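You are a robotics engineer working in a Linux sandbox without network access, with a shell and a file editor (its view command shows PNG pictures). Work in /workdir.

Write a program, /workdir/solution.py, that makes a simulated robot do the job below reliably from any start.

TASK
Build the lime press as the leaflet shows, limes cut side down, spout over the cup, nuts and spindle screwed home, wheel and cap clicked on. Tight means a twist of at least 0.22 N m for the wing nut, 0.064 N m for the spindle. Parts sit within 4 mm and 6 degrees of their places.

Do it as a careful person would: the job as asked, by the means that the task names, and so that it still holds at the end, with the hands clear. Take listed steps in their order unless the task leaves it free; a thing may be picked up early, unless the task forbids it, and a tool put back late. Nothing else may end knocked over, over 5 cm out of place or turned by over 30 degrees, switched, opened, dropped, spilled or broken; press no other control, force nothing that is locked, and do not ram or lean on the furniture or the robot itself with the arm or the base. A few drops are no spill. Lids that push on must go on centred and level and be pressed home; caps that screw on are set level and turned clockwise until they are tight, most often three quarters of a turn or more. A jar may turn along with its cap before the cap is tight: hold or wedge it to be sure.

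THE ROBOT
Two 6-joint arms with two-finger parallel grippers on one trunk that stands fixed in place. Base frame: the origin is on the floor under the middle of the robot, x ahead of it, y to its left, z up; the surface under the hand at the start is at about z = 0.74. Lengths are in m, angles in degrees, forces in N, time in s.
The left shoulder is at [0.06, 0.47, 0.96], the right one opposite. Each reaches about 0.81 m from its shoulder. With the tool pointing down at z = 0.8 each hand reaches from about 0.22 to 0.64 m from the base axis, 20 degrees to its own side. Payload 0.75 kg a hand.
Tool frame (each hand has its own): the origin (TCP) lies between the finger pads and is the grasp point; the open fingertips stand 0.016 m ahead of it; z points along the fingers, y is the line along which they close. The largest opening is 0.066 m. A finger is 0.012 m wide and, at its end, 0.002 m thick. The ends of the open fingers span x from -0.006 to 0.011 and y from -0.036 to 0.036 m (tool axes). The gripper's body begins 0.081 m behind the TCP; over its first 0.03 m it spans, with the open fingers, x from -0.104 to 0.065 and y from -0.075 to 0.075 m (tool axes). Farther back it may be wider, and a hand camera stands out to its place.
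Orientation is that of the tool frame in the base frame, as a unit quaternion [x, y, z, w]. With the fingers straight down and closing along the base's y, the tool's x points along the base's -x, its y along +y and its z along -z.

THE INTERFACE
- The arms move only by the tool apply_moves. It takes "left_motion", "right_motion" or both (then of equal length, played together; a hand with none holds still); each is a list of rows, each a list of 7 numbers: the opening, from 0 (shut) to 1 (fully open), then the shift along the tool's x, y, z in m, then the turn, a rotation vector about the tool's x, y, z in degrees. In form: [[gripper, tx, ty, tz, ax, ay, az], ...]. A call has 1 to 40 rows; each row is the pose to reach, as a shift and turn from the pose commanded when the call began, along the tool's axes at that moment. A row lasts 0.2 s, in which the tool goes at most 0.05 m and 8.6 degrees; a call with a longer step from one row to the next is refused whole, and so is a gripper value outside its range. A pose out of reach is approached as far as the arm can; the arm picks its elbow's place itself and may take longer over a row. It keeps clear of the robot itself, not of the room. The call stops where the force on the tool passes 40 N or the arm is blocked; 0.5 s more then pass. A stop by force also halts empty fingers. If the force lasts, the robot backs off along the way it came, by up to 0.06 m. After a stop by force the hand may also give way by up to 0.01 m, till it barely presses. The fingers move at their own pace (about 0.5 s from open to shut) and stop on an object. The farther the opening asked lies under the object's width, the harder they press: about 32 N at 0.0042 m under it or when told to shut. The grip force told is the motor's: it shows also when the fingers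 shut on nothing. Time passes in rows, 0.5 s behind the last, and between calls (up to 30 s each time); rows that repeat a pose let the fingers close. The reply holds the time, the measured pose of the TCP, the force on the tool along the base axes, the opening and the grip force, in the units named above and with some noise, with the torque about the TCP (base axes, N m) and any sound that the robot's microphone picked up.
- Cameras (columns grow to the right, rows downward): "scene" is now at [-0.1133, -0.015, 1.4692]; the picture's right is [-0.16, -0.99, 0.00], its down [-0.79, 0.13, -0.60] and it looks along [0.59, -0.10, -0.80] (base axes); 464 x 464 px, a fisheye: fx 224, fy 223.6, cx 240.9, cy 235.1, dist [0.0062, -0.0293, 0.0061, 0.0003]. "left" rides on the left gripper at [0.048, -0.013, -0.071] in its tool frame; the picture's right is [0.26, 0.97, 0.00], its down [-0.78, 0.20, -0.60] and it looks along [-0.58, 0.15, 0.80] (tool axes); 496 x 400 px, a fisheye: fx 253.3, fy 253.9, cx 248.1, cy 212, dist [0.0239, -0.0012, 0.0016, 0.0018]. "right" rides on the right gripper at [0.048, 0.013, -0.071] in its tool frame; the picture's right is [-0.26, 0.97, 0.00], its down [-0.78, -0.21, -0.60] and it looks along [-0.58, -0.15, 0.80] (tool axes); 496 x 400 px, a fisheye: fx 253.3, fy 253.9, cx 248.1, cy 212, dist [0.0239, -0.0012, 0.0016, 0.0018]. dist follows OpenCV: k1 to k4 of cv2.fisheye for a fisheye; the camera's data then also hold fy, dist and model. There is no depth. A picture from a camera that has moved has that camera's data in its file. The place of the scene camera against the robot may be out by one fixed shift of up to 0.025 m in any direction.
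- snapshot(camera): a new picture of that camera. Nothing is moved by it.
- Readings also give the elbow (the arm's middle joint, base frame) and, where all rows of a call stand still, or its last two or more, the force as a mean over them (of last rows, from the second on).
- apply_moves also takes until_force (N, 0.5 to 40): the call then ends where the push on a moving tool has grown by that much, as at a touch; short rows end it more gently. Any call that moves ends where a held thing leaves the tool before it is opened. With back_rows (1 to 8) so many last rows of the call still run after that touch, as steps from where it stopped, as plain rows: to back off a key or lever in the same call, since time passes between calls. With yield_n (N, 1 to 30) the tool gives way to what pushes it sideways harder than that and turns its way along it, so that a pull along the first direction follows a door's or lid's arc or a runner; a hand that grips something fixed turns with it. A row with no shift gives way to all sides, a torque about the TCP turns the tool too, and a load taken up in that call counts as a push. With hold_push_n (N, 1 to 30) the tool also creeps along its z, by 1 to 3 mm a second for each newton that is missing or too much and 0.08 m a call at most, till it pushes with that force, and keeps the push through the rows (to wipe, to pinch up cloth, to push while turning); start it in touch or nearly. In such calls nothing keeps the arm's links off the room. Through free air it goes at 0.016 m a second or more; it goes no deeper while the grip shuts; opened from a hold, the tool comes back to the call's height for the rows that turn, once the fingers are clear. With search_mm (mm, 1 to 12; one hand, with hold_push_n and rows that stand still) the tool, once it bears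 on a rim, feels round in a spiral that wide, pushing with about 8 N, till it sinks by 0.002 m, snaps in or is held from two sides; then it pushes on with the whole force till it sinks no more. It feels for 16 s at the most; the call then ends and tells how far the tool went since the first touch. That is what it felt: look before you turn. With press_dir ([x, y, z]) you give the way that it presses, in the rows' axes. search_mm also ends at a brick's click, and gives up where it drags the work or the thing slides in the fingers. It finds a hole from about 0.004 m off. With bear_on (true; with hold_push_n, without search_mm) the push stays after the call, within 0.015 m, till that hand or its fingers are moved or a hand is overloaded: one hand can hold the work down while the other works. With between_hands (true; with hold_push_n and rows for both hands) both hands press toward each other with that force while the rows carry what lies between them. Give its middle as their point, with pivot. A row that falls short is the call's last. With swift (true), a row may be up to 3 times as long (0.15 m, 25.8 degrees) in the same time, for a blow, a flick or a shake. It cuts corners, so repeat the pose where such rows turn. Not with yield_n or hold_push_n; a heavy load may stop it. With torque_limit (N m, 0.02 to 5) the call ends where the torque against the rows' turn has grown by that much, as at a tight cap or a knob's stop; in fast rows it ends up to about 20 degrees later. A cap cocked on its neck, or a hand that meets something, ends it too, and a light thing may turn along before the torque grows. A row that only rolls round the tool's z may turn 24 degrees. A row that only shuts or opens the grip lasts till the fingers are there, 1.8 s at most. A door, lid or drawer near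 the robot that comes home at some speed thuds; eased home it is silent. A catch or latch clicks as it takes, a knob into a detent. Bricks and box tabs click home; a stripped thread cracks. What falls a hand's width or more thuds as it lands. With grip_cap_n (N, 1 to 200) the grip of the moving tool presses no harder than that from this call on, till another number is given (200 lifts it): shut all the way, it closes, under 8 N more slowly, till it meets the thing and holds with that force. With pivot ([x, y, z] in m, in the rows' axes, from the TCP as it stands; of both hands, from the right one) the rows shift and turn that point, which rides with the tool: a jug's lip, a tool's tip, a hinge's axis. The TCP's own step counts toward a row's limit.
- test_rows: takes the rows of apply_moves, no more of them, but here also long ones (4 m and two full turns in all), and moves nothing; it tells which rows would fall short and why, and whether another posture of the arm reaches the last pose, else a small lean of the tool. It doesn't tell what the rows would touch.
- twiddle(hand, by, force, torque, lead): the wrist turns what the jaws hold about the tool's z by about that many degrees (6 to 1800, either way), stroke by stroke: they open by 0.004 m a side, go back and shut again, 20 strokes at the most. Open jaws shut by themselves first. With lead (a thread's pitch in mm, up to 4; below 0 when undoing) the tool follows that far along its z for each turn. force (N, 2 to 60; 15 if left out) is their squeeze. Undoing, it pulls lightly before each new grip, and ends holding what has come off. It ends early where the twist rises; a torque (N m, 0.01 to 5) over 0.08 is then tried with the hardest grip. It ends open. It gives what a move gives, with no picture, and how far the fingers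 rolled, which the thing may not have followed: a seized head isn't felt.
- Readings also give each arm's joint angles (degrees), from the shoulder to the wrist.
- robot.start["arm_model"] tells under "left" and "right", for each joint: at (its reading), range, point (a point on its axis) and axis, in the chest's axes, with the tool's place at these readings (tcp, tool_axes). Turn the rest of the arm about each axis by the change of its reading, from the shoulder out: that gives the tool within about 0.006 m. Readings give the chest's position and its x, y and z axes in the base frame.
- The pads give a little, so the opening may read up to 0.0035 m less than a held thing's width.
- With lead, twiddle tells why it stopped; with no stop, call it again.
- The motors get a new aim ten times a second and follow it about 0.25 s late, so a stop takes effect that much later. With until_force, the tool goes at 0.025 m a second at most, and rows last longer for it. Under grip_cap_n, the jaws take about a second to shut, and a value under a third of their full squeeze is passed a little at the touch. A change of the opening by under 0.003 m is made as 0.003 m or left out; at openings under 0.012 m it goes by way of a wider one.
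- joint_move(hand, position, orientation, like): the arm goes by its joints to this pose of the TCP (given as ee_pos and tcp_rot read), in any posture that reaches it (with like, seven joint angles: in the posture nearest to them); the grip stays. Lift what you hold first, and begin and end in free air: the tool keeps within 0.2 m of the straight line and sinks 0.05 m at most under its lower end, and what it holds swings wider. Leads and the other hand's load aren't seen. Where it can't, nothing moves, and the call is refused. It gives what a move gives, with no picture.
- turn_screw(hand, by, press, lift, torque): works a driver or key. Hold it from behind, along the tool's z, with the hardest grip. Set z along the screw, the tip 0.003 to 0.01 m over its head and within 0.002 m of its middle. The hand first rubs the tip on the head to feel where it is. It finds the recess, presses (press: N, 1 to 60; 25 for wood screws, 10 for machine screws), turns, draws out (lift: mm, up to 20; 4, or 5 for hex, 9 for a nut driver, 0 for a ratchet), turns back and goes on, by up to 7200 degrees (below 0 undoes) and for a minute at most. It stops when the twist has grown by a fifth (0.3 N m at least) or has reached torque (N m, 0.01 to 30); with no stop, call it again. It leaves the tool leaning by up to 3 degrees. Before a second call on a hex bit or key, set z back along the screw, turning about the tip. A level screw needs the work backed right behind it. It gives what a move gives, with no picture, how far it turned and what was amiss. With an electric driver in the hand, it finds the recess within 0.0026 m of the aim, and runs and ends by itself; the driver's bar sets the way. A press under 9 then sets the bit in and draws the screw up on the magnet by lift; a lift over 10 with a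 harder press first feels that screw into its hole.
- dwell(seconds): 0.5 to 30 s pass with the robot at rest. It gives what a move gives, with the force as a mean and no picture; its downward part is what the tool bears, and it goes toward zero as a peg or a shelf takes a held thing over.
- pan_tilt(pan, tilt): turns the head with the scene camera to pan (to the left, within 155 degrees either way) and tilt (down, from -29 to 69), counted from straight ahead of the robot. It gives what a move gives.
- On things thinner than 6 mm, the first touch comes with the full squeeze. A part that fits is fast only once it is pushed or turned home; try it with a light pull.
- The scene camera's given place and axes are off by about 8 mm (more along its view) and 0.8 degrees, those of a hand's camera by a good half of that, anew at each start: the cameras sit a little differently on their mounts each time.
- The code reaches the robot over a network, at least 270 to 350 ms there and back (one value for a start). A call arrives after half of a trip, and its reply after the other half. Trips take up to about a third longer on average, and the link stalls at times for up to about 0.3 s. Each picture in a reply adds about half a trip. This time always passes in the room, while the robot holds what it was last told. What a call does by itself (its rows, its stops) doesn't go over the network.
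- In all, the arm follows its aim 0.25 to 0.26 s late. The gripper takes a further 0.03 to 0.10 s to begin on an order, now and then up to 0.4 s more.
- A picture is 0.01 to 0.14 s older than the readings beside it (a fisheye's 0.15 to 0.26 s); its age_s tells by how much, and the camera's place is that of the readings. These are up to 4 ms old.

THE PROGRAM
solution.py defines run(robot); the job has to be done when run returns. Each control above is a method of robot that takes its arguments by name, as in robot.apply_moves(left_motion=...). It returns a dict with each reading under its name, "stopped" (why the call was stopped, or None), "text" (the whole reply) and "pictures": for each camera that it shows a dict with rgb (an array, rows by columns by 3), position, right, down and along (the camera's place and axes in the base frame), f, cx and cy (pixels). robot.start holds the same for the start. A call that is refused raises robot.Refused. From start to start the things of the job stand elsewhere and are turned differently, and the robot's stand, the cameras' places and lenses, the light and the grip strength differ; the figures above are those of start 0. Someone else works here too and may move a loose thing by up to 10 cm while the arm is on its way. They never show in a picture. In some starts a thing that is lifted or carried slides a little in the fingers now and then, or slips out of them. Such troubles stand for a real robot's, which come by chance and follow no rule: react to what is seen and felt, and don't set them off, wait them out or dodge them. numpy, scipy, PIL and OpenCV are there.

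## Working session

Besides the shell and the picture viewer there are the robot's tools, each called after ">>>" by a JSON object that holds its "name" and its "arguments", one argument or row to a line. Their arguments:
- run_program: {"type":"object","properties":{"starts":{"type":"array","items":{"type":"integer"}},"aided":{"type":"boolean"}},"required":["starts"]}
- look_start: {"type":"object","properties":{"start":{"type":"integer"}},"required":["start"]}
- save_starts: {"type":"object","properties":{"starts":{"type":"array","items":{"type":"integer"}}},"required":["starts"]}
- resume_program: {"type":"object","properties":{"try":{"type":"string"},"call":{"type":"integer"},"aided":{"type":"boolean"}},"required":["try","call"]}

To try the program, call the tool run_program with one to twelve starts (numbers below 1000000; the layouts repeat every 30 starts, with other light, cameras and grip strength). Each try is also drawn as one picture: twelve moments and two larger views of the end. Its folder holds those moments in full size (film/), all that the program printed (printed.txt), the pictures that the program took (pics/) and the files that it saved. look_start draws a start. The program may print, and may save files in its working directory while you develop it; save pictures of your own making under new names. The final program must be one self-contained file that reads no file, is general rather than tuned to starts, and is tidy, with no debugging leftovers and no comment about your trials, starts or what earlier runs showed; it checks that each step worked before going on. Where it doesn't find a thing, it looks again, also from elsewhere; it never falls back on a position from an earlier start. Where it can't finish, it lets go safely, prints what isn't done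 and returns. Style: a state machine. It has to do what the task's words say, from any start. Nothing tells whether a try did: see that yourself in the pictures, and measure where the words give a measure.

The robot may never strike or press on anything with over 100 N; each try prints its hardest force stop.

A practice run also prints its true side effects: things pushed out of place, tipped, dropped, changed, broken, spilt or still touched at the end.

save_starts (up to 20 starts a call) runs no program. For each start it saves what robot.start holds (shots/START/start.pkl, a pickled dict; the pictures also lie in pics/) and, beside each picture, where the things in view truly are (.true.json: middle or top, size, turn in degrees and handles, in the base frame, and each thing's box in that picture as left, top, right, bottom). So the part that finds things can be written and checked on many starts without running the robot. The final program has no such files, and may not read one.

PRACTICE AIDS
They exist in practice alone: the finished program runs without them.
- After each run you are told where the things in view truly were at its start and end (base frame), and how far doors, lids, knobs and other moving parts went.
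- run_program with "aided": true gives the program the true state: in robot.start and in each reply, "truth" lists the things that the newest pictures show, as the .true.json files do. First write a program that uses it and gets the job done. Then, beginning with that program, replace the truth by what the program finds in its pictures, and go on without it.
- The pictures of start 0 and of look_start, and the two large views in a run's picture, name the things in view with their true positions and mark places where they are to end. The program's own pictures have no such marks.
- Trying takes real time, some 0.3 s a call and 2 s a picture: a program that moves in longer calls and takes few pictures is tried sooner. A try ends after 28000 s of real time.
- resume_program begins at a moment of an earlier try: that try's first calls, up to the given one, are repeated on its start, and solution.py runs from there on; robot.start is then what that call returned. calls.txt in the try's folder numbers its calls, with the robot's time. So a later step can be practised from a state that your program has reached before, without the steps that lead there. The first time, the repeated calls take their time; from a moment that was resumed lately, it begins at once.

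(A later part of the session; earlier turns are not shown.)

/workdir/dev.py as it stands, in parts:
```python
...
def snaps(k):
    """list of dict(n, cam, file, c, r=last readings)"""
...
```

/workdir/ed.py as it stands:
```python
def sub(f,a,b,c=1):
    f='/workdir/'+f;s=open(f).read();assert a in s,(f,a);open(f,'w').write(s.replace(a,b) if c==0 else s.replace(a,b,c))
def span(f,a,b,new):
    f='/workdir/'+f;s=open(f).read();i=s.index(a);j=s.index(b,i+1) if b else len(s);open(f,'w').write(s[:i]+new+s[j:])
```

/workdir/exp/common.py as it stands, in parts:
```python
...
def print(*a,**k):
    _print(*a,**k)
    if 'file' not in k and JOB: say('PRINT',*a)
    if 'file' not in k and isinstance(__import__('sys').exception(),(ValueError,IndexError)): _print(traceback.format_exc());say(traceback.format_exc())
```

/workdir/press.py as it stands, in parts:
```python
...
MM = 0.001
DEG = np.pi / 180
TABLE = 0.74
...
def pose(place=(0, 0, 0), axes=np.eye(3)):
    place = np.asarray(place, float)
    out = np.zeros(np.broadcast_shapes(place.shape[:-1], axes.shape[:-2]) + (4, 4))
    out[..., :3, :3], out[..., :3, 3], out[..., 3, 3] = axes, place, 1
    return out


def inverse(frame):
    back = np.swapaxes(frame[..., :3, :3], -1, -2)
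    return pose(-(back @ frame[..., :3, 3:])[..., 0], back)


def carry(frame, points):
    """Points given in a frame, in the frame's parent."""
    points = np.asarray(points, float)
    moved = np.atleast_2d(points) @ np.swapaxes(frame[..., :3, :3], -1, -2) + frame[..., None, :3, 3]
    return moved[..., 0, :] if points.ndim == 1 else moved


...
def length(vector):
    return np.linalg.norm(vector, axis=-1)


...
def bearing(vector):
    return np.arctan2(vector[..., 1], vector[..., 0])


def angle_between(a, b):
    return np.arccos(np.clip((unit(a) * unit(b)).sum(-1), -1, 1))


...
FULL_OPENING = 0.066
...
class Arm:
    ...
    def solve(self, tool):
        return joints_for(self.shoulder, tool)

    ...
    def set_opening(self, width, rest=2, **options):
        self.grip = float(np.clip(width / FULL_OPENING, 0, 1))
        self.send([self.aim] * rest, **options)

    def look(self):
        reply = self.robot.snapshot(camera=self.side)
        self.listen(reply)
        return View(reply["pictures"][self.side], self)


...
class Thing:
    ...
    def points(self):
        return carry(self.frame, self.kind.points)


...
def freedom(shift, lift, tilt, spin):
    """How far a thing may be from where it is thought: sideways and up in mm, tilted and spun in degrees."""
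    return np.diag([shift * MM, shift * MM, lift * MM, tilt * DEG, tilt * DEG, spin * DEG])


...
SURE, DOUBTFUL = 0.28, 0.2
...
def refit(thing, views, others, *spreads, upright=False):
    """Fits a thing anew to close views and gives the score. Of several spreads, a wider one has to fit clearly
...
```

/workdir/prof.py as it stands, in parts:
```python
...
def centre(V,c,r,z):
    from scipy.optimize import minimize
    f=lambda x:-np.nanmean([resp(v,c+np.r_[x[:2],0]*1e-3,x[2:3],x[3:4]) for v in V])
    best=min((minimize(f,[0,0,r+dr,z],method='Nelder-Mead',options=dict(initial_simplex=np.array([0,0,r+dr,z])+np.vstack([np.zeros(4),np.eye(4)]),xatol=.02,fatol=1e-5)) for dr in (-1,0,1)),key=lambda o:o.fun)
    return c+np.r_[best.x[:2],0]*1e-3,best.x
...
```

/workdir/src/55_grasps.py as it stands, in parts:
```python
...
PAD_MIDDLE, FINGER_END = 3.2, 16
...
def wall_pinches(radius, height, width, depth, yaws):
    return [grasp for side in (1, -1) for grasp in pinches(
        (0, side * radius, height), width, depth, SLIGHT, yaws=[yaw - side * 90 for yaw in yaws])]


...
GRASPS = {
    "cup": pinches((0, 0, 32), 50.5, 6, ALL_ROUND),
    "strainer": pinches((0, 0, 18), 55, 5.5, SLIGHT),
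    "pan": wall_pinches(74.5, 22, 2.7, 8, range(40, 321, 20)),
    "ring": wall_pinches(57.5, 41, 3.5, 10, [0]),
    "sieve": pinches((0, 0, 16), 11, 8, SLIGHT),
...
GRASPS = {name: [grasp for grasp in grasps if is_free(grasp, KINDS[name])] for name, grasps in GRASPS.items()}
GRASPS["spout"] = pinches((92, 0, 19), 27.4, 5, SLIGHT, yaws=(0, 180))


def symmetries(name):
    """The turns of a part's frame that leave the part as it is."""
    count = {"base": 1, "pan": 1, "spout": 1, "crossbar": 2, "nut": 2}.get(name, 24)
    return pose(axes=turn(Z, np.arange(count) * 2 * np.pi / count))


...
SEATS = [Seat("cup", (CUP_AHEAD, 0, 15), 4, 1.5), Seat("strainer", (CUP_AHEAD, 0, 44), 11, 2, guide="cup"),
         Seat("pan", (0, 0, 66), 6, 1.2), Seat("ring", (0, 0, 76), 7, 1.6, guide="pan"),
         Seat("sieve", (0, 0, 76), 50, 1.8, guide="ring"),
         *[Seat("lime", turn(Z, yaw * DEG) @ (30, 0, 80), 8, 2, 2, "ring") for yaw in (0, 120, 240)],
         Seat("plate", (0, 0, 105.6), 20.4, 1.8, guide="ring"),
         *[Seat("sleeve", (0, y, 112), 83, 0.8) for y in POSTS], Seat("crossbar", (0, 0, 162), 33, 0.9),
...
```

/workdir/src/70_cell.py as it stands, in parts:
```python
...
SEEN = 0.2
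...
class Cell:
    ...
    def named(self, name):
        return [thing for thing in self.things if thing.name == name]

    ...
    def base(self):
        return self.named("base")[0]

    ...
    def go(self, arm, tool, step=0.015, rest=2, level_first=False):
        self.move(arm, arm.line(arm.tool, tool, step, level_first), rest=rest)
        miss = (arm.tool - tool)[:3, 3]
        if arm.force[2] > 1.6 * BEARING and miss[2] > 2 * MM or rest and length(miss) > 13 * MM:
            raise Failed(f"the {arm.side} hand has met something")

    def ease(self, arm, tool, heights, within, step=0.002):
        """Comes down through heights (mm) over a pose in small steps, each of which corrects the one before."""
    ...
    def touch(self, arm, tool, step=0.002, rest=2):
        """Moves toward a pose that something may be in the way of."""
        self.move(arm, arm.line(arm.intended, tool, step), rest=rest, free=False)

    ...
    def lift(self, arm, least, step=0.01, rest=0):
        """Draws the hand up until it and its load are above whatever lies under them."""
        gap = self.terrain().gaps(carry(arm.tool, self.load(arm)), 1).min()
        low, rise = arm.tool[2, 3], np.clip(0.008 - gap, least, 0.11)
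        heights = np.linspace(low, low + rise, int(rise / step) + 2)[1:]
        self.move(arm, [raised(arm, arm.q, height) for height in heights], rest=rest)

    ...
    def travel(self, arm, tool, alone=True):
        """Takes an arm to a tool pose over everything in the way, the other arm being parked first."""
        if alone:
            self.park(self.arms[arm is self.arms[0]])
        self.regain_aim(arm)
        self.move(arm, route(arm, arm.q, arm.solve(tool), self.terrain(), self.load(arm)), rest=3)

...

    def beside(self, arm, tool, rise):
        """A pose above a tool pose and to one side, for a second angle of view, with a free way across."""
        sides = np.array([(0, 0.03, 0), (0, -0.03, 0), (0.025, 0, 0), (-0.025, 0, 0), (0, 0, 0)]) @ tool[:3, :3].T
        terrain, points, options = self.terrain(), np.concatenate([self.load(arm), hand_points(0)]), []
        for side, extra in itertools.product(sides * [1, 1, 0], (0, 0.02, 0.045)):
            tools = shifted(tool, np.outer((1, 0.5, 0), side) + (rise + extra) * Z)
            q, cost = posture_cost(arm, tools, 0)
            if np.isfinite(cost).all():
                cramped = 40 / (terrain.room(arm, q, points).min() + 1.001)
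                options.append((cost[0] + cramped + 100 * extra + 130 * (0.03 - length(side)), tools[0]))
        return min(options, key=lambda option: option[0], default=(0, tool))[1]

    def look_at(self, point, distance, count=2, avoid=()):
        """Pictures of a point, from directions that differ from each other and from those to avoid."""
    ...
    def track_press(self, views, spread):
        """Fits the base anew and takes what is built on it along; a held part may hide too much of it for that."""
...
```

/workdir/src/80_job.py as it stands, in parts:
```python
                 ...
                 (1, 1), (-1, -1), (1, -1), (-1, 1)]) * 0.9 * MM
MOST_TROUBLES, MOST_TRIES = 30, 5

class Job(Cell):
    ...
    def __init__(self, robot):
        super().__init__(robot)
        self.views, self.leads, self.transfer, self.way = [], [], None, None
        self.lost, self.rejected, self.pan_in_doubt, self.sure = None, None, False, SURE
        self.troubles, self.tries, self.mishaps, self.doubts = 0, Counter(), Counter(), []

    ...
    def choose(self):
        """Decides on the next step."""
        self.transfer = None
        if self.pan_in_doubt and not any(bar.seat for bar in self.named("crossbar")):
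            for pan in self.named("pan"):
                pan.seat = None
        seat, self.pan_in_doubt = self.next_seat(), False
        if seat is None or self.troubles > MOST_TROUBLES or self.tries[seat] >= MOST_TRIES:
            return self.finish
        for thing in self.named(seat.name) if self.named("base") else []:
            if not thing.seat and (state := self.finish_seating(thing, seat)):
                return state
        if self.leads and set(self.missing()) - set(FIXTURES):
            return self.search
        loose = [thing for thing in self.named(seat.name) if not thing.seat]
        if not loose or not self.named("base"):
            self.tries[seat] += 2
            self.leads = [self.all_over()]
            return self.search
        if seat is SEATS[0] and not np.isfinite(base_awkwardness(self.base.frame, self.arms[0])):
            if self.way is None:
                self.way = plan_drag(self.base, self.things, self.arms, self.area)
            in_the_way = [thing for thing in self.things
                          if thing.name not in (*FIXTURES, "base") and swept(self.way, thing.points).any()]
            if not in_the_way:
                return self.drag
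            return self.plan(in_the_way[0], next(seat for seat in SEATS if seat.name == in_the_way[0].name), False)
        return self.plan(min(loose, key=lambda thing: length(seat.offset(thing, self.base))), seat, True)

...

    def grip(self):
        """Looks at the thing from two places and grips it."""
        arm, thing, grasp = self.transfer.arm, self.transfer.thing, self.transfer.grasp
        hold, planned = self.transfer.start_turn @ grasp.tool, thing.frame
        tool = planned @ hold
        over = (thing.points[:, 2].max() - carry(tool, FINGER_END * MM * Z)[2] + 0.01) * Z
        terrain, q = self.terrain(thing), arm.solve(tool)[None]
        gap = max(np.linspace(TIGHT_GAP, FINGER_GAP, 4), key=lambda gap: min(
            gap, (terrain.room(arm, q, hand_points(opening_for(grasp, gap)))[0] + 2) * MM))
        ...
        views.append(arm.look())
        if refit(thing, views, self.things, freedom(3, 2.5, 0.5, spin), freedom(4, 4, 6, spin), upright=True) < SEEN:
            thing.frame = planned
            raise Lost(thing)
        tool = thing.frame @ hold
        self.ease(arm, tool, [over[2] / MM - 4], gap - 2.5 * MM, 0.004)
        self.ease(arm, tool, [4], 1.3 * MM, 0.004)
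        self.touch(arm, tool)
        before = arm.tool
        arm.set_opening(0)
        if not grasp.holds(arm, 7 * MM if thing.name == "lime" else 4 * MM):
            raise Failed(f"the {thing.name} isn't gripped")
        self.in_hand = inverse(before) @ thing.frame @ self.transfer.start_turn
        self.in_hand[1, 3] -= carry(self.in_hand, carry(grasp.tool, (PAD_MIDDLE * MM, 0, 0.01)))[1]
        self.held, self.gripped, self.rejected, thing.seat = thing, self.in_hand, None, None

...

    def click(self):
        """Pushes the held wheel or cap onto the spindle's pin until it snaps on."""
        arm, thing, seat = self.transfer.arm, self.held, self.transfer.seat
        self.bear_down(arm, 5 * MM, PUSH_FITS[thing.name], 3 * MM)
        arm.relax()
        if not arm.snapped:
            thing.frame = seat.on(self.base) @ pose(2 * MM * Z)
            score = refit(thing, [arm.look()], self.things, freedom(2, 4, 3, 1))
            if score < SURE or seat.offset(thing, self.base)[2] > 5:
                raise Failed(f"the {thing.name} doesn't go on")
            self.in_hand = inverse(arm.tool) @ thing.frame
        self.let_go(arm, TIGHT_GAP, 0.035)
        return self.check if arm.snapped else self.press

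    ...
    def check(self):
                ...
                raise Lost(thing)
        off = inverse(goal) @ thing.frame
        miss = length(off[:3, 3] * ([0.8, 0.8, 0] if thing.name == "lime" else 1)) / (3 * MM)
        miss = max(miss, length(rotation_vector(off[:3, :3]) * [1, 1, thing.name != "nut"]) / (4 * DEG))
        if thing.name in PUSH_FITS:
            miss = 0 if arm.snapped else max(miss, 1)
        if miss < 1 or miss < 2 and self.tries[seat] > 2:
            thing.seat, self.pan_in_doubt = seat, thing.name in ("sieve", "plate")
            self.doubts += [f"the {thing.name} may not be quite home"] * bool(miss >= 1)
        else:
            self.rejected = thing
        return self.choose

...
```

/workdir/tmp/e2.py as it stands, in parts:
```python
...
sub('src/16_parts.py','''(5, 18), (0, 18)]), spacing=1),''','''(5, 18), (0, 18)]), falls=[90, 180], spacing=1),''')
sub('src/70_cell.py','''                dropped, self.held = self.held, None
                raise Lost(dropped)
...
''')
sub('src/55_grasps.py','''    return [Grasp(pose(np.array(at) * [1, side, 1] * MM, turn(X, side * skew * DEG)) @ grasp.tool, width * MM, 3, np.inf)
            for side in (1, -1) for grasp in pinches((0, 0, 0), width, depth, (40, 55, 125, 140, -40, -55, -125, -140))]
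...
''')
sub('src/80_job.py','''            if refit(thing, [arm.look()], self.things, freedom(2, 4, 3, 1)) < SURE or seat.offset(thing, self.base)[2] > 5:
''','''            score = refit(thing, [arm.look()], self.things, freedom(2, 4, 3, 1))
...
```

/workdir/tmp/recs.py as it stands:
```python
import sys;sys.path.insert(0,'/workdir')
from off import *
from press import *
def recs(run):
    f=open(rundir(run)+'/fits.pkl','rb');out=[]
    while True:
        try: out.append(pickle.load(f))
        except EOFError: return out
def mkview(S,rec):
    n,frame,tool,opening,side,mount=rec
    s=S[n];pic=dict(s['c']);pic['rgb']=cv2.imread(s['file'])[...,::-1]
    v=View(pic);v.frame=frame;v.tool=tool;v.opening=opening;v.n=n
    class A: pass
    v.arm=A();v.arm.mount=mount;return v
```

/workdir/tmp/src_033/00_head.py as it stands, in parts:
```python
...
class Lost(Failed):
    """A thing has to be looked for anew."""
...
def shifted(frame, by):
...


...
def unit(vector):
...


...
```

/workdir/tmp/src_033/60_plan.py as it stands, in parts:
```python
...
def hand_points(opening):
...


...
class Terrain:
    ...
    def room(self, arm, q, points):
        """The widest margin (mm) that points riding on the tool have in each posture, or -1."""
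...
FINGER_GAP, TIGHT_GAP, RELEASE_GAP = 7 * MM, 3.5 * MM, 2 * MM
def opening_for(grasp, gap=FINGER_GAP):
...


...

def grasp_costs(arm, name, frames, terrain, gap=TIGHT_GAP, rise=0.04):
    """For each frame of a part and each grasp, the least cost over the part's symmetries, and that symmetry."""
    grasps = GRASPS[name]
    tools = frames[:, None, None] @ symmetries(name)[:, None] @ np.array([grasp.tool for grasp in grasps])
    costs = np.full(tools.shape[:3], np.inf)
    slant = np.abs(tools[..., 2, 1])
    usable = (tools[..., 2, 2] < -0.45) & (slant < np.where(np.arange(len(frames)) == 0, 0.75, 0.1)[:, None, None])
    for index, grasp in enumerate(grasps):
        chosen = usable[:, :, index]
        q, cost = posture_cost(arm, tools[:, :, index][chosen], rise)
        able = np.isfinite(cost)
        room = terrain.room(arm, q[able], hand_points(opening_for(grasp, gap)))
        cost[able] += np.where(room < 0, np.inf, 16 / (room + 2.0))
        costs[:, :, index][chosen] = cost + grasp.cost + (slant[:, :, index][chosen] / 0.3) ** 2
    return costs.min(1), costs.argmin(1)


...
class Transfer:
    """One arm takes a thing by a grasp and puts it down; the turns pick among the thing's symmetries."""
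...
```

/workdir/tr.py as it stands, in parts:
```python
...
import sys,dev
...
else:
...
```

```bash
cd /workdir && python3 tr.py 034 795 862 | cut -c1-175 | sed 's/[0-9]*s\/[0-9]* //'
```

```text
795 l 4 [365.2 2.4 783.5] err [ 0.1 -0.7 4. ] [0.4 0.1 0.1] F [ 1.1 -2.4 -5.8] op15.9
795 STATE insert left nut seat w17 lean0
796 l 22 [444.2 284.7 981.7] err [ 0.7 -0.8 -0.3] [ 0.1 0. -0.1] F [ 9.3 -4.8 0.2] op15.9
797 fit HELD nut [797] 0.38 [-0.4 0.2 -0.6] [ 0.5 -1.2 -0.3] 0.1s
797 fit base [797] 0.46 [ 1.4 0.4 -0.4] [-0.1 0.1 -0.2] 0.1s
798 l 7 [472.2 274.7 962.6] err [0.4 0.7 1.2] [ 0.1 0.1 -0. ] F [1.5 0.6 2.8] op15.6
799 fit HELD nut [799] 0.38 [ 0.2 0.1 -1.5] [ 1.1 0.3 -6.8] 0.1s
799 fit base [797, 799] 0.49 [0.1 0. 0. ] [-0. 0. -0.] 0.1s
800 l 2 [471.9 274.5 958.2] err [1.1 0.8 1.9] [ 0. 0.1 -0. ] F [10.9 -5.4 1.3] op15.6
801 l 1 [471.9 274.5 955.2] err [0.9 0.6 0.2] [-0.1 0.1 -0. ] F [10. -4.8 0.3] op15.6
802 l 1 [471.9 274.5 955.2] err [ 0.9 -0.8 0.7] [-0. 0. -0.2] F [11.2 -4.8 -0.2] op15.6
803 l 1 [471.9 274.5 955.2] err [-0.2 0.2 -0.3] [0.3 0. 0.2] F [-6. 4.3 -0.8] op15.6
804 l 4 TOUCH [471.9 274.5 947.7] err [-0.4 0.9 -0.7] [ 0.1 0. -0.2] F [0.2 0.6 3.8] op15.6
805 fit HELD nut [805] 0.41 [ 0.1 -0.1 -0.1] [0.3 0.4 0. ] 0.1s
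806 l 2 TOUCH [472.5 273.7 946. ] err [ 0. -0.4 -0.5] [ 0.2 -0. -0. ] F [-3. 1.5 5.5] op15.6
807 l 2 TOUCH [472.5 273.7 943.5] err [ 0.1 -0.3 -2.9] [ 0.2 -0. -0. ] F [-1.6 1.6 11.1] op15.6
807 STATE screw left nut seat w17 lean0
808 roll 0@14 q6 96->96 z206.4 Mz0.00 Fz10.7 op15.6
809 roll -180@23 q6 96->-83 z200.9 Mz0.00 Fz-0.1 op49.7
810 fit base [810] 0.39 [-0.3 -0.1 0.1] [-0. 0. 0.1] 0.1s
810 fit nut [810] 0.44 [0.4 0.3 0.6] [ 0.4 0.3 -0.4] 0.1s
811 l 4 [473.1 276.1 946.5] err [ 0.1 -0.9 -0.7] [-0.2 0. -0.2] F [-2.7 0.9 0.5] op49.7
813 roll 181@14 q6 -91->89 z207.1 Mz0.04 Fz-0.5 op15.9
814 roll -180@23 q6 89->-90 z207.0 Mz0.00 Fz-0.3 op49.9
815 roll 180@14 q6 -90->89 z206.4 Mz0.04 Fz2.3 op15.9
816 roll -180@23 q6 89->-90 z207.0 Mz0.00 Fz-0.9 op49.9
817 roll 180@14 q6 -90->90 z206.5 Mz0.05 Fz0.1 op15.9
818 roll -180@23 q6 90->-90 z206.5 Mz-0.01 Fz-1.3 op49.9
819 fit base [819] 0.42 [0.7 0. 0.7] [ 0. -0.1 0.1] 0.1s
819 fit nut [819] 0.45 [-0. -0. -0.2] [-0. -0. 0.6] 0.1s
820 l 1 [473.3 275.6 944.8] err [ 0.2 0.1 -0.3] [0.2 0.2 0.1] F [10.3 -5.2 1. ] op49.9
822 roll 181@14 q6 -91->89 z204.9 Mz0.04 Fz0.2 op15.9
823 roll -180@23 q6 89->-90 z205.2 Mz0.01 Fz-1.9 op49.9
824 roll 180@14 q6 -90->90 z204.8 Mz0.04 Fz-0.3 op15.9
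825 roll -180@23 q6 90->-90 z204.1 Mz0.03 Fz-1.2 op49.9
826 roll 180@14 q6 -90->89 z203.7 Mz0.08 Fz0.6 op15.9
827 roll -180@23 q6 89->-90 z203.8 Mz0.01 Fz-2.1 op49.9
828 fit base [828] 0.40 [-0.3 0.3 0.3] [ 0. -0.1 0. ] 0.1s
828 fit nut [828] 0.46 [ 0.2 -0. -0.1] [ 0. 0. -0.1] 0.1s
829 l 1 [473. 275.7 943.1] err [ 0.1 0.3 -1.4] [0. 0.1 0.1] F [-7.8 2.7 -1.8] op49.9
831 roll 183@14 q6 -93->89 z204.0 Mz0.08 Fz-0.5 op15.9
832 roll -180@23 q6 89->-90 z204.0 Mz0.05 Fz-0.3 op49.9
833 roll 180@14 q6 -90->89 z203.4 Mz0.09 Fz0.8 op15.9
834 roll -180@23 q6 89->-90 z203.6 Mz0.00 Fz-0.5 op49.9
835 roll 180@14 q6 -90->89 z202.9 Mz0.10 Fz0.6 op15.9
836 roll -180@23 q6 89->-89 z203.0 Mz-0.02 Fz0.4 op49.9
837 fit base [837] 0.38 [-0.1 -0.3 0.1] [-0.1 -0. 0.1] 0.1s
837 fit nut [837] 0.45 [ 0.1 0.5 -0.5] [-0. -0. 0.2] 0.1s
838 l 1 [473.1 275.8 941.7] err [-0.3 0.2 0.9] [-0.2 -0.1 -0.1] F [-2.3 1.5 1.2] op49.9
840 roll 183@14 q6 -93->89 z200.2 Mz0.06 Fz-0.3 op15.9
841 roll -180@23 q6 89->-90 z200.3 Mz0.03 Fz-2.8 op49.9
842 roll 180@14 q6 -90->89 z199.9 Mz0.06 Fz0.1 op15.9
843 roll -180@23 q6 89->-90 z199.5 Mz0.03 Fz0.0 op49.9
844 roll 180@14 q6 -90->89 z199.0 Mz0.16 Fz-0.9 op15.9
845 roll -180@23 q6 89->-90 z199.6 Mz0.00 Fz-1.6 op49.9
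846 fit base [846] 0.42 [0. 0.5 0.1] [-0. -0.1 -0. ] 0.1s
846 fit nut [846] 0.41 [ 0. 0.4 -0.4] [-0. 0. 0.8] 0.1s
847 l 1 [472.7 275.8 940.2] err [ 0. 0.4 -1.2] [ 0.3 0.1 -0. ] F [ 9.8 -4.2 -0.4] op49.9
849 roll 182@14 q6 -92->-46 z201.6 Mz-0.17 Fz3.5 op14.7 stopped in row 7 (left hand): the torque grew by the amount asked; the
850 roll -0@23 q6 -46->-46 z201.6 Mz0.00 Fz1.2 op49.7
852 fit base [852] 0.38 [ 0.3 -0. 0.1] [ 0.1 0. -0.1] 0.1s
852 fit nut [852] 0.40 [-0. 0.7 0.2] [ 0.1 0. -22.6] 0.1s
853 l 5 [472.7 276.2 939.8] err [0.2 0.2 0.6] [ 0.1 -0.1 0.1] F [ 1. -1. 2.6] op49.7
855 roll 70@2 q6 -68->-39 z199.4 Mz0.03 Fz2.3 op15.0 stopped in row 19 (left hand): the torque grew by the amount asked; th
856 l open 50.0 -> 49.9 sq0 moved [-0.2 0.3 -0. ]
857 l 4 [472. 275.6 969.4] err [0.1 0. 2.6] [-0.1 0.1 -0.1] F [ 2.2 -1.5 -4.4] op49.9
857 STATE check left nut seat w17 lean0
858 l open 66.0 -> 66.0 sq0 moved [ 0.1 0.1 -0.7]
861 l 8 [463.1 304.4 972.5] err [ 0.1 -0.1 -0.6] [ 0.1 -0.1 -0.1] F [ 0.4 -0.1 2.8] op66.0
862 fit base [859, 862] 0.39 [ 2. 0. -0.2] [ 0. 0.2 -0.1] 0.2s
862 fit nut [859, 862] 0.26 [-1.5 0.5 -2.1] [-0.1 -1. -0.7] 0.2s
862 CHECK nut [-1. -1.5 2.1] [ -1. 0.3 -50.1] True
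862 STATE choose
862 STATE pick right nut stage w38 lean57
```

```bash
cd /workdir/tmp && cat > drift1.py <<'EOF'
from recs import *
run,lo,hi=sys.argv[1],int(sys.argv[2]),int(sys.argv[3])
R=recs(run);S={s['n']:s for s in snaps(run)}
for i,r in enumerate(R):
    if r['name']=='base' and lo<=r['views'][-1][0]<=hi:
        B=r['frame'];oth=[Thing(n,f) for n,f in r['others']]
        on=[t for t in oth if length((t.frame-B)[:2,3])<.1 and t.frame[2,3]>TABLE+.05]
        vs=[mkview(S,x) for x in r['views']];line=f'{run} {[v.n for v in vs]} base {(B[:3,3]/MM).round(1)} {bearing(B[:3,0])/DEG:.1f}'
        for name,z in(('pan',66),('ring',76)):
            t=next((t for t in on if t.name==name),None)
            t.frame=B@pose((0,0,z*MM));s=refit(t,vs,on+[Thing('base',B)],freedom(4,.5,0.3,0.3))
            line+=f' {name}{(carry(inverse(B),t.frame[:3,3])/MM)[:2].round(1)} {s:.2f}'
        print(line)
EOF
python3 drift1.py 034 760 980; python3 drift1.py 033 700 940; cd ..; python3 tr.py 034 768 795 | cut -c1-175 | sed 's/[0-9]*s\/[0-9]* //'
```

```text
034 [766, 768] base [436.4 186.6 740.2] 157.5 pan[0.6 0.5] 0.38 ring[-0.9  0.3] 0.53
034 [797] base [437.5 187.9 740.5] 157.7 pan[0.7 1.1] 0.37 ring[-0.4  1.4] 0.22
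034 [797, 799] base [437.5 188.  740.5] 157.7 pan[0.9 1.2] 0.39 ring[-0.5  1.6] 0.23
034 [810] base [437.7 188.2 740.5] 157.7 pan[0.7 1. ] 0.33 ring[-0.5  1.2] 0.51
034 [819] base [437.5 187.8 739.8] 157.6 pan[1.4 3. ] 0.30 ring[-1.5  0.5] 0.49
034 [828] base [437.5 188.2 739.5] 157.6 pan[-0.1  0.5] 0.25 ring[-1.6  0.5] 0.48
034 [837] base [437.7 188.2 739.4] 157.5 pan[ 0.2 -0.1] 0.33 ring[-1.5  0.1] 0.51
034 [846] base [437.2 188.5 739.3] 157.5 pan[1.7 2.1] 0.27 ring[-1.5  0.1] 0.48
034 [852] base [437.  188.2 739.2] 157.6 pan[-2.2  1.7] 0.41 ring[-2.8 -0.1] 0.52
034 [859, 862] base [434.8 187.6 739.4] 157.7 pan[-2.4 -1.4] 0.41 ring[-4.5 -1.1] 0.51
034 [910] base [437.1 187.6 740. ] 157.9 pan[0.1 0.2] 0.46 ring[-1.4 -0.3] 0.23
034 [910, 912] base [437.1 187.6 740.1] 157.9 pan[-0.1  0.1] 0.48 ring[-1.8 -0.2] 0.33
034 [910, 918] base [437.  187.6 740.2] 158.0 pan[-0.1  0.3] 0.48 ring[-1.7 -0.1] 0.32
034 [931] base [437.3 187.6 740.4] 157.9 pan[-0.7  0.7] 0.34 ring[-2.7  0.1] 0.46
034 [940] base [437.6 187.1 740.5] 158.0 pan[-0.3  0.4] 0.38 ring[-2.2  0.2] 0.49
034 [949] base [436.9 187.2 740.6] 158.0 pan[-0.5  0.4] 0.35 ring[-2.6  0.1] 0.48
034 [958] base [437.3 187.1 740.5] 158.1 pan[-0.5  0.2] 0.37 ring[-2.4 -0.1] 0.47
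034 [968] base [436.9 187.3 740.5] 158.1 pan[-0.8 -0. ] 0.31 ring[-3.2 -0.4] 0.48
034 [975, 978] base [436.9 187.3 740.5] 158.3 pan[-2.  -2.7] 0.26 ring[-3.3 -0.1] 0.53
033 [707, 709] base [454.1 191.1 739.3] 140.1 pan[ 0.9 -1.2] 0.39 ring[ 0.8 -0.4] 0.60
033 [783] base [454.  191.7 739.6] 140.0 pan[ 1.1 -0.3] 0.43 ring[0.9 0.5] 0.50
033 [783, 785] base [453.8 191.5 739.7] 140.0 pan[ 0.8 -0.6] 0.41 ring[0.7 0.5] 0.50
033 [796] base [454.1 192.  739.5] 140.0 pan[ 0.6 -1.2] 0.46 ring[0.1 0.3] 0.49
033 [806] base [454.1 192.  739.5] 139.9 pan[ 1.4 -0.6] 0.43 ring[1.1 0.8] 0.52
033 [815] base [453.4 191.9 739.4] 139.9 pan[ 0.4 -1. ] 0.46 ring[-0.1  0.7] 0.49
033 [824] base [453.9 192.1 738.9] 139.8 pan[ 1.  -1.4] 0.47 ring[0.5 0.2] 0.52
033 [834] base [453.4 192.2 738.9] 139.9 pan[ 0.1 -1.2] 0.52 ring[ 0.  -0.1] 0.61
033 [841, 844] base [453.4 192.3 738.9] 140.1 pan[ 0.1 -0.5] 0.45 ring[-0.3  0.4] 0.59
033 [873] base [454.2 192.2 738.5] 140.6 pan[ 0.6 -0. ] 0.48 ring[0.1 0.4] 0.58
033 [873, 875] base [454.1 192.2 738.5] 140.6 pan[ 0.2 -0. ] 0.52 ring[0.  0.5] 0.61
033 [885] base [454.4 192.1 738.3] 140.4 pan[-0.2 -0.5] 0.37 ring[-0.3 -0.1] 0.51
033 [894] base [454.2 192.4 738.5] 140.3 pan[ 0.3 -0.4] 0.43 ring[ 0. -0.] 0.52
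033 [903] base [454.1 192.3 738.4] 140.3 pan[ 0.1 -0.4] 0.46 ring[-0.3 -0.1] 0.54
033 [912] base [454.  191.9 738.3] 140.2 pan[ 0.2 -0.5] 0.42 ring[-0.  -0.1] 0.53
033 [921] base [453.8 192.2 738.4] 140.1 pan[-0.  -0.4] 0.42 ring[-0.4 -0.1] 0.54
033 [928] base [453.8 191.9 738.4] 140.1 pan[ 0.1 -0.6] 0.39 ring[-0.4  0. ] 0.58
033 [935, 938] base [453.8 192.  738.4] 140.2 pan[ 0.2 -0.8] 0.35 ring[-0.5  0. ] 0.58
768 fit base [766, 768] 0.52 [-0.2 0.1 -0.1] [ 0.1 -0. -0. ] 0.1s
768 fit washer [766, 768] 0.51 [-0.2 -0.1 0.2] [-0.2 0.2 0. ] 0.1s
768 CHECK washer [ 0.2 -0.1 -0.2] [0.2 0.2 0. ] True
768 STATE choose
768 STATE pick right nut stage w39 lean40
769 l 17 [ 300. 400. 1030.] err [ 0.4 -2. -1.4] [ 0.1 -0.3 -0.2] F [ 5.5 -2.4 3. ] op66.0
770 r 32 [ 382.1 -125.5 792.1] err [-0.2 3.1 -0.9] [-0.5 0. -0. ] F [-6.1 -3.5 3.2] op66.0
771 fit nut [771] 0.40 [ 0.3 0.7 -0.6] [-0.1 0. -0.1] 0.1s
772 r 4 [ 360. -146.9 777.1] err [ 0.8 -1.5 -2.2] [ 0.4 0.1 -0.4] F [-0.3 -0.6 2.8] op52.9
773 fit nut [771, 773] 0.45 [ 0.2 -0.1 -0.4] [-0.1 0. -0.1] 0.1s
774 r 2 [ 360.5 -147.1 773.5] err [1.8 1. 0.3] [-0.1 -0.1 0.3] F [-7.8 -3.1 2.4] op52.9
775 r 3 [ 360.5 -147.1 762.9] err [ 1.1 0.5 -0.1] [-0.2 -0.2 0.3] F [-4.8 -1.6 4. ] op52.9
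776 r 2 TOUCH [ 360.5 -147.1 758.9] err [ 0.5 0.3 -0.6] [-0.2 -0.3 0.2] F [-5.1 -4.2 4.4] op52.9
777 r open 0.0 -> 38.4 sq33 moved [ 0.5 -1.2 0.5]
778 r 4 [ 361.6 -147. 783.2] err [ 1.5 -0.6 0.8] [-0.1 0.1 0.5] F [ 8.1 3.3 -6.7] op38.4
778 STATE put_down right nut stage w39 lean40
779 r 36 [370.5 -7.3 788.9] err [ 0.4 -0.9 0.3] [ 0. 0.1 -0.1] F [-5.6 -6.3 2.8] op38.4
780 fit HELD nut [780] 0.24 [-0.7 0.4 -0.1] [ 0.1 -0.1 0.7] 0.1s
781 r 4 [369.9 -7.1 770.3] err [-0.5 -0.7 0.9] [ 0.1 0.1 -0. ] F [-5.9 -6.2 2.2] op38.4
782 r 4 TOUCH [369.9 -7.1 762.8] err [ 2.4 0.7 -1. ] [-0.1 0.4 -0.1] F [-4.5 -5.7 5.5] op38.4
783 r open 46.0 -> 45.5 sq0 moved [-1.3 -0.3 1.1]
784 r 5 [369.8 -6.1 803.3] err [-1.4 0.1 1.5] [ 0. -0.1 0.6] F [ 8. 8.6 -4.7] op45.5
785 fit nut [785] 0.29 [1. 0.3 0.9] [0.9 1.1 0.2] 0.1s
785 STATE choose
785 STATE pick left nut seat w17 lean0
786 r 27 [ 300. -400. 1030.] err [-2.3 -0.3 -3.2] [-0.1 -0.3 -0.1] F [5.7 1. 1.7] op45.5
787 l 33 [342.7 -10.3 803.6] err [ 0.9 -0.6 -1.6] [-0.4 -0. 0.1] F [ 1.2 -1.5 3.2] op66.0
788 fit nut [788] 0.41 [ 0.7 -1.6 0.1] [0. 0. 1.6] 0.1s
789 l 4 [364.1 4.1 788.6] err [ 2.8 0.5 -0.7] [-0.3 0. -0.2] F [-0.2 -1.4 2.9] op31.1
790 fit nut [788, 790] 0.44 [-0. 0. 0.3] [0. 0. 0.3] 0.2s
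791 l 2 [364. 4.1 784.1] err [-0.4 0.1 1.4] [ 0.1 -0. 0. ] F [-6.5 11.6 1.6] op31.1
792 l 6 [364. 4.1 761.6] err [ 0. -0.1 -1.1] [-0.1 -0. 0.1] F [-0.3 -0.6 3.7] op31.1
793 l 3 TOUCH [364. 4.1 757.6] err [-0. 0.4 -0.9] [-0.1 0. -0.1] F [-5.9 9.6 3. ] op31.1
794 l open 0.0 -> 15.9 sq33 moved [ 0.2 1.6 -0. ]
795 l 4 [365.2 2.4 783.5] err [ 0.1 -0.7 4. ] [0.4 0.1 0.1] F [ 1.1 -2.4 -5.8] op15.9
795 STATE insert left nut seat w17 lean0
```

```bash
cd /workdir/tmp && cat > tilts.py <<'EOF'
from recs import *
for run in sys.argv[1:]:
    R=recs(run);S={s['n']:s for s in snaps(run)}
    for r in R:
        if r['held'] or len(r['spread'])!=2 or angle_between(r['start'][:3,2],Z)>20*DEG: continue
        tilt=angle_between(r['frame'][:3,2],Z)/DEG
        if tilt>1.6:
            vs=[mkview(S,x) for x in r['views']];oth=[Thing(n,f) for n,f in r['others']];t=Thing(r['name'],r['start'].copy())
            s=refit(t,vs,oth,r['spread'][0],upright=True)
            print(run,[v.n for v in vs],r['name'],f'tilt {tilt:.1f} wide {r["score"]:.3f} narrow {s:.3f} z{(r["frame"][2,3]-TABLE)/MM:.0f}',((t.frame-r['start'])[:3,3]/MM).round(1),((r['frame']-r['start'])[:3,3]/MM).round(1))
EOF
python3 tilts.py 030 031 032 033 034; cd ..; python3 fitview.py 034 209,211,213,220,229 pan 0.22
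```

```text
030 [115, 117] cup tilt 1.7 wide 0.399 narrow 0.334 z1 [-0.   0.8 -0. ] [ 0.1  0.  -0.3]
031 [583] washer tilt 2.4 wide 0.436 narrow 0.410 z-0 [-0.1  1.1 -0.4] [-0.3  1.1 -0.2]
031 [937] spindle tilt 6.7 wide 0.214 narrow 0.168 z165 [ 6.5 -6.   0.6] [ 2.  -1.1  1.2]
031 [937, 939] spindle tilt 9.2 wide 0.171 narrow 0.153 z166 [ 2.8 -4.8 -0.7] [-5.6 -3.2  0.7]
031 [971, 973] spindle tilt 1.8 wide 0.433 narrow 0.462 z148 [0.6 0.7 0.1] [ 1.9 -0.9 -0.3]
032 [750, 752] nut tilt 1.8 wide 0.485 narrow 0.451 z0 [-0.1  0.1 -0.1] [-0.2  0.3  0. ]
032 [974] cap tilt 1.7 wide 0.610 narrow 0.565 z-0 [ 0.2  0.2 -0.7] [-0.4 -0.4 -0.3]
032 [974, 976] cap tilt 1.9 wide 0.619 narrow 0.557 z-0 [ 0.6  0.4 -0.4] [-0. -0.  0.]
033 [222, 224] pan tilt 2.2 wide 0.400 narrow 0.355 z1 [ 0.4  0.6 -1.7] [1.3 0.  0.3]
034 [49] pan tilt 6.1 wide 0.329 narrow 0.258 z2 [ 4.  -1.5 -0. ] [ 4.2 -4.   1. ]
034 [137] cup tilt 1.8 wide 0.432 narrow 0.394 z-1 [ 0.5  0.9 -0.7] [ 1.4  1.6 -0.9]
034 [211] pan tilt 8.6 wide 0.286 narrow 0.234 z2 [ 4.1 -3.8  0.1] [ 6.4 -7.1  1.1]
034 [211, 213] pan tilt 10.0 wide 0.233 narrow 0.195 z3 [-2.   3.1 -1.5] [ 0.1 -0.   1.8]
034 [231] pan tilt 6.9 wide 0.283 narrow 0.249 z2 [ 3.  -3.8  0.2] [ 5.7 -5.5  1. ]
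034 [231, 233] pan tilt 9.2 wide 0.287 narrow 0.232 z5 [-2.5  1.8 -1.1] [-0.6  2.   2.8]
```

View /workdir/tmp/a.png

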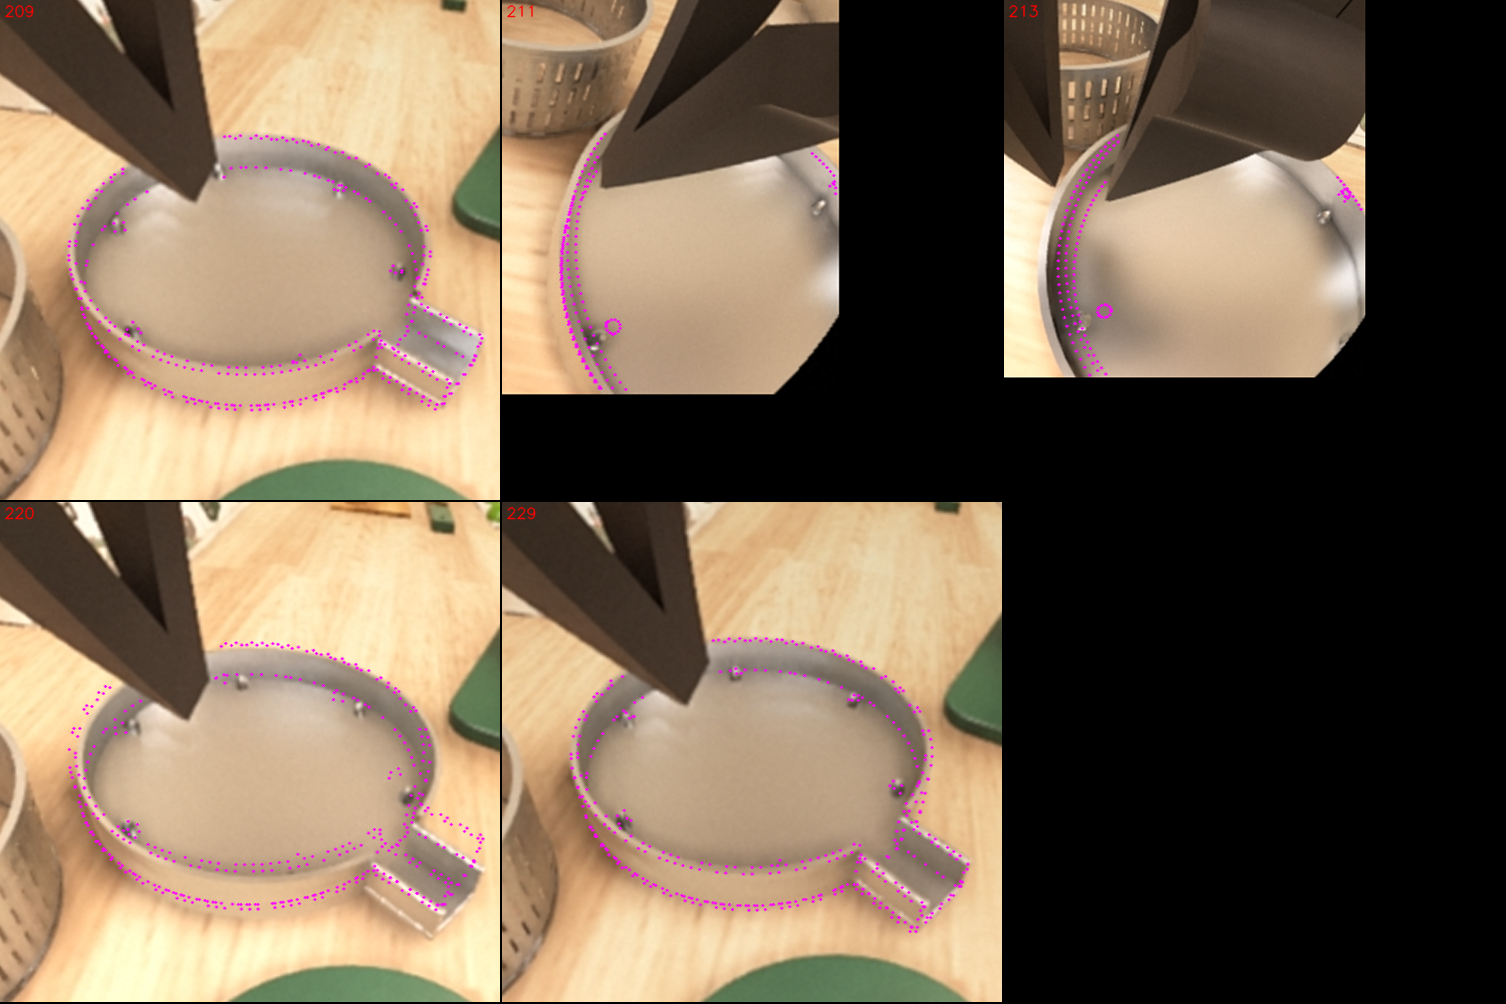

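```bash
cd /workdir && cat > tmp/e3.py <<'EOF'
from ed import *
J='src/80_job.py'
span(J,'    def grip(self):','        before = arm.tool\n','''    def approach(self, shift=np.zeros(3)):
        """Looks at the thing from two places and sets the open fingers about it; gives the hand's pose."""
        arm, thing, grasp = self.transfer.arm, self.transfer.thing, self.transfer.grasp
        hold, planned = self.transfer.start_turn @ grasp.tool, thing.frame
        tool = planned @ hold
        over = (thing.points[:, 2].max() - carry(tool, FINGER_END * MM * Z)[2] + 0.01) * Z
        terrain, q = self.terrain(thing), arm.solve(tool)[None]
        gap = max(np.linspace(TIGHT_GAP, FINGER_GAP, 4), key=lambda gap: min(
            gap, (terrain.room(arm, q, hand_points(opening_for(grasp, gap)))[0] + 2) * MM))
        spin, aloft, fits = (0.3, 0.08, 1) if thing.name == "pan" else (8, 0, 2)
        spreads = [freedom(8, 2, 0.5, spin), freedom(8, 4, 8, spin)][:fits]
        arm.grip, arm.snapped = 1.0, False
        self.travel(arm, self.beside(arm, shifted(tool, over), 0.015, aloft))
        views = [arm.look()]
        if refit(thing, views, self.things, *spreads, upright=True) < SEEN:
            thing.frame = planned
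        arm.grip = opening_for(grasp, gap) / FULL_OPENING
        self.go(arm, shifted(tool, over + (thing.frame - planned)[:3, 3] * [1, 1, 0]), rest=3, level_first=True)
        views.append(arm.look())
        spreads = [freedom(3, 2.5, 0.5, spin), freedom(4, 4, 6, spin)][:fits]
        if refit(thing, views, self.things, *spreads, upright=True) < SEEN:
            thing.frame = planned
            raise Lost(thing)
        tool = shifted(thing.frame @ hold, shift)
        self.ease(arm, tool, [over[2] / MM - 4], max(gap - 2.5 * MM - length(shift), 1 * MM), 0.004)
        self.ease(arm, tool, [4], 1.3 * MM, 0.004)
        self.touch(arm, tool)
        return tool

    def grip(self):
        arm, thing, grasp = self.transfer.arm, self.transfer.thing, self.transfer.grasp
        self.approach()
''')
sub(J,'''    def click(self):''','''    def centre(self):
        """Looks whether the ring or the plate, which lie loose, has crept off the press's axis."""
        arm, self.nudges = self.arms[0], self.nudges - 1
        views = self.look_at(carry(self.base.frame, 0.12 * Z), 0.16)
        self.track_press(views, freedom(3, 2, 0.5, 1))
        for name, hold in NUDGES.items():
            thing = self.named(name)[0]
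            before = thing.frame
            if refit(thing, views, self.things, freedom(4, 1, 0.5, 0.3), upright=True) < SURE:
                thing.frame = before
            way = (thing.seat.on(self.base) - thing.frame)[:3, 3] * [1, 1, 0]
            costs, turns = grasp_costs(arm, hold, thing.frame[None], self.terrain(thing), FINGER_GAP, along=unit(way))
            best = costs[0].argmin()
            if length(way) > 1.6 * MM and np.isfinite(costs[0, best]):
                self.transfer = Transfer(arm, thing, thing.seat, GRASPS[hold][best], symmetries(hold)[turns[0, best]])
                return self.nudge
        self.nudges = 0
        return self.choose

    def nudge(self):
        """Pushes a loose part onto the axis by closing the fingers, without a squeeze, where it should be."""
        arm, thing, seat, grasp = self.transfer.arm, self.transfer.thing, self.transfer.seat, self.transfer.grasp
        tool = self.approach((seat.on(self.base) - thing.frame)[:3, 3] * [1, 1, 0])
        self.ease(arm, tool, [0], 0.7 * MM)
        for gap in (0.5 * MM, FINGER_GAP):
            arm.set_opening(opening_for(grasp, gap))
        self.lift(arm, 0.025)
        thing.frame[:2, 3] = seat.on(self.base)[:2, 3]
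        return self.choose

    def click(self):''')
sub(J,'''        if seat is SEATS[0] and not np''','''        if self.nudges and seat.name in ("sleeve", "spindle"):
            return self.centre
        if seat is SEATS[0] and not np''')
sub(J,'''            self.doubts += [f"the''','''            self.nudges = MOST_NUDGES if thing.name in ("plate", "nut") else self.nudges
            self.doubts += [f"the''')
sub(J,'MOST_TROUBLES, MOST_TRIES = 30, 5','MOST_TROUBLES, MOST_TRIES, MOST_NUDGES = 30, 5, 4')
sub(J,'self.troubles, self.tries, self.mishaps, self.doubts = 0, Counter(), Counter(), []','self.troubles, self.nudges, self.tries, self.mishaps, self.doubts = 0, 0, Counter(), Counter(), []')
C='src/70_cell.py'
sub(C,'''    def beside(self, arm, tool, rise):
        """A pose above a tool pose and to one side, for a second angle of view, with a free way across."""''','''    def beside(self, arm, tool, rise, aloft=0):
        """A pose above a tool pose and to one side, for a second angle of view, with a free way across; where the
        arm can, it is higher by so much again."""''')
sub(C,'(0, 0.02, 0.045)):','(0, 0.02, 0.045, 0.08)):')
sub(C,'''                options.append((cost[0] + cramped + 100 * extra + 130 * (0.03 - length(side)), tools[0]))''','''                options.append((cost[0] + cramped + 100 * abs(extra - aloft) + 130 * (0.03 - length(side)), tools[0]))''')
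P='src/60_plan.py'
sub(P,'''def grasp_costs(arm, name, frames, terrain, gap=TIGHT_GAP, rise=0.04):
    """For each frame of a part and each grasp, the least cost over the part's symmetries, and that symmetry."""''','''def grasp_costs(arm, name, frames, terrain, gap=TIGHT_GAP, rise=0.04, along=np.zeros(3)):
    """For each frame of a part and each grasp, the least cost over the part's symmetries, and that symmetry.
    Fingers that close along a given direction cost less."""''')
sub(P,'''    return costs.min(1), costs.argmin(1)
''','''    costs -= 15 * (tools[..., :3, 1] @ along) ** 2
    return costs.min(1), costs.argmin(1)
''')
G='src/55_grasps.py'
sub(G,'''SLIGHT, yaws=(0, 180))
''','''SLIGHT, yaws=(0, 180))
GRASPS["rim"] = wall_pinches(57.5, 46, 3.5, 4, [0])
NUDGES = {"ring": "rim", "plate": "plate"}
''')
EOF
cat ed.py; python3 tmp/e3.py && python3 build.py exp/full.py && sed -n '/def grip/,/def let_go/p' src/80_job.py; cat mock.py; grep -n "def unit" -A3 src/00_head.py
```

```text
def sub(f,a,b,c=1):
    f='/workdir/'+f;s=open(f).read();assert a in s,(f,a);open(f,'w').write(s.replace(a,b) if c==0 else s.replace(a,b,c))
def span(f,a,b,new):
    f='/workdir/'+f;s=open(f).read();i=s.index(a);j=s.index(b,i+1) if b else len(s);open(f,'w').write(s[:i]+new+s[j:])
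    def grip(self):
        arm, thing, grasp = self.transfer.arm, self.transfer.thing, self.transfer.grasp
        self.approach()
        before = arm.tool
        arm.set_opening(0)
        if not grasp.holds(arm, 7 * MM if thing.name == "lime" else 4 * MM):
            raise Failed(f"the {thing.name} isn't gripped")
        self.in_hand = inverse(before) @ thing.frame @ self.transfer.start_turn
        self.in_hand[1, 3] -= carry(self.in_hand, carry(grasp.tool, (PAD_MIDDLE * MM, 0, 0.01)))[1]
        self.held, self.gripped, self.rejected, thing.seat = thing, self.in_hand, None, None

    def let_go(self, arm, gap, rise):
"""python3 mock.py : runs solution.py (harness build) from the checkpoint in tmp/cfg.json on a kinematic mock; fits always succeed"""
import os,sys,json,pickle,numpy as np,time
sys.path.insert(0,'/workdir');os.makedirs('/workdir/runs/mock',exist_ok=True);os.chdir('/workdir/runs/mock')
import solution as S,dev
from scipy.spatial.transform import Rotation as Rot
class Refused(Exception): pass
class Mock:
    Refused=Refused
    def __init__(s):
        s.s0=pickle.load(open('/workdir/shots/0/start.pkl','rb'));s.start={'pictures':{}};s.clock=0;s.aim={};s.op={};s.rolled=0
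    def reply(s,stopped=None):
        r=dict(clock=s.clock,stopped=stopped,text='',pictures={})
        for a in S.JOB.arms:
            h=a.side;q=s.aim.setdefault(h,a.aim.copy());m=q+a.lag(q,a.heading)*1.0;e,_,_,t=S.chain(a.shoulder,m)
            r.update({h+'_joint angles':np.insert(m*a.reading_signs/S.DEG,2,0),h+'_ee_pos':t[:3,3],h+'_tcp_rot':Rot.from_matrix(t[:3,:3]).as_quat(),h+'_elbow':e,h+'_opening':s.op.setdefault(h,a.opening),h+'_grip_force':0,h+'_contact_force':[0,0,0],h+'_moment':[0,0,0]})
        return r
    def apply_moves(s,**kw):
        stop=None;s.clock+=.85
        for a in S.JOB.arms:
            rows=kw.get(a.side+'_motion')
            if not rows: continue
            json.dumps(kw);assert 1<=len(rows)<=40;rows=np.array(rows);assert np.isfinite(rows).all()
            q=s.aim.setdefault(a.side,a.aim.copy());T=a.tool_at(q)@S.pose(rows[:,1:4],Rot.from_rotvec(rows[:,4:],degrees=True).as_matrix())
            d=S.inverse(np.array([a.tool_at(q),*T[:-1]]))@T;pure=not rows[:,[1,2,4,5]].any()
            if S.length(d[:,:3,3]).max()>.05 or S.length(S.rotation_vector(d[:,:3,:3])).max()>(24 if pure else 8.6)*S.DEG: raise Refused('step')
            n=a.solve(T[-1]);n[5]=q[5]+rows[-1,6]*S.DEG if pure else n[5];assert np.isfinite(n).all() and abs(n[5])<181*S.DEG,n
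            s.aim[a.side]=n;s.clock+=.2*len(rows);t=S.JOB.transfer
            w=.0076 if not t or not t.grasp else t.grasp.width
            s.op[a.side]=rows[-1,0]*.066 if rows[-1,0]>0 else w-.0005
            if 'torque_limit' in kw:
                s.rolled+=rows[-1,6]
                if s.rolled>700: stop='torque';s.rolled=690 if s.rolled<2000 and rows[-1,6]>40 else 0
        r=s.reply(stop)
        if S.JOB.transfer and S.JOB.transfer.thing.name=='wheel' and S.JOB.transfer.seat and S.JOB.arms[0].tool[2,3]<.955 and S.JOB.held and S.JOB.tries[S.JOB.transfer.seat]: r['heard']='snap'
        return r
    def joint_move(s,hand,position,orientation,like):
        a=S.JOB.arms[hand=='right'];s.aim[hand]=np.delete(like,2)*S.DEG*a.reading_signs;return s.reply()
    def snapshot(s,camera): s.clock+=.3;return {'pictures':{camera:s.s0['pictures'][camera]}}
S.fit_pose=lambda shape,frame,*a,**k:(frame.copy(),.5);S.judge=S.explore=lambda t,*a:.5-S.length(t.middle-S.JOB.base.middle)
def aim(pan,v):
    if not hasattr(aim,"n"): aim.n=1;pan.frame=pan.frame@S.pose(axes=S.turn(S.Z,-.5))
S.aim_spout=aim
if __name__=='__main__': S.run(Mock())
75:def unit(vector):
76-    return vector / (length(vector)[..., None] + 1e-12)
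77-
78-
```

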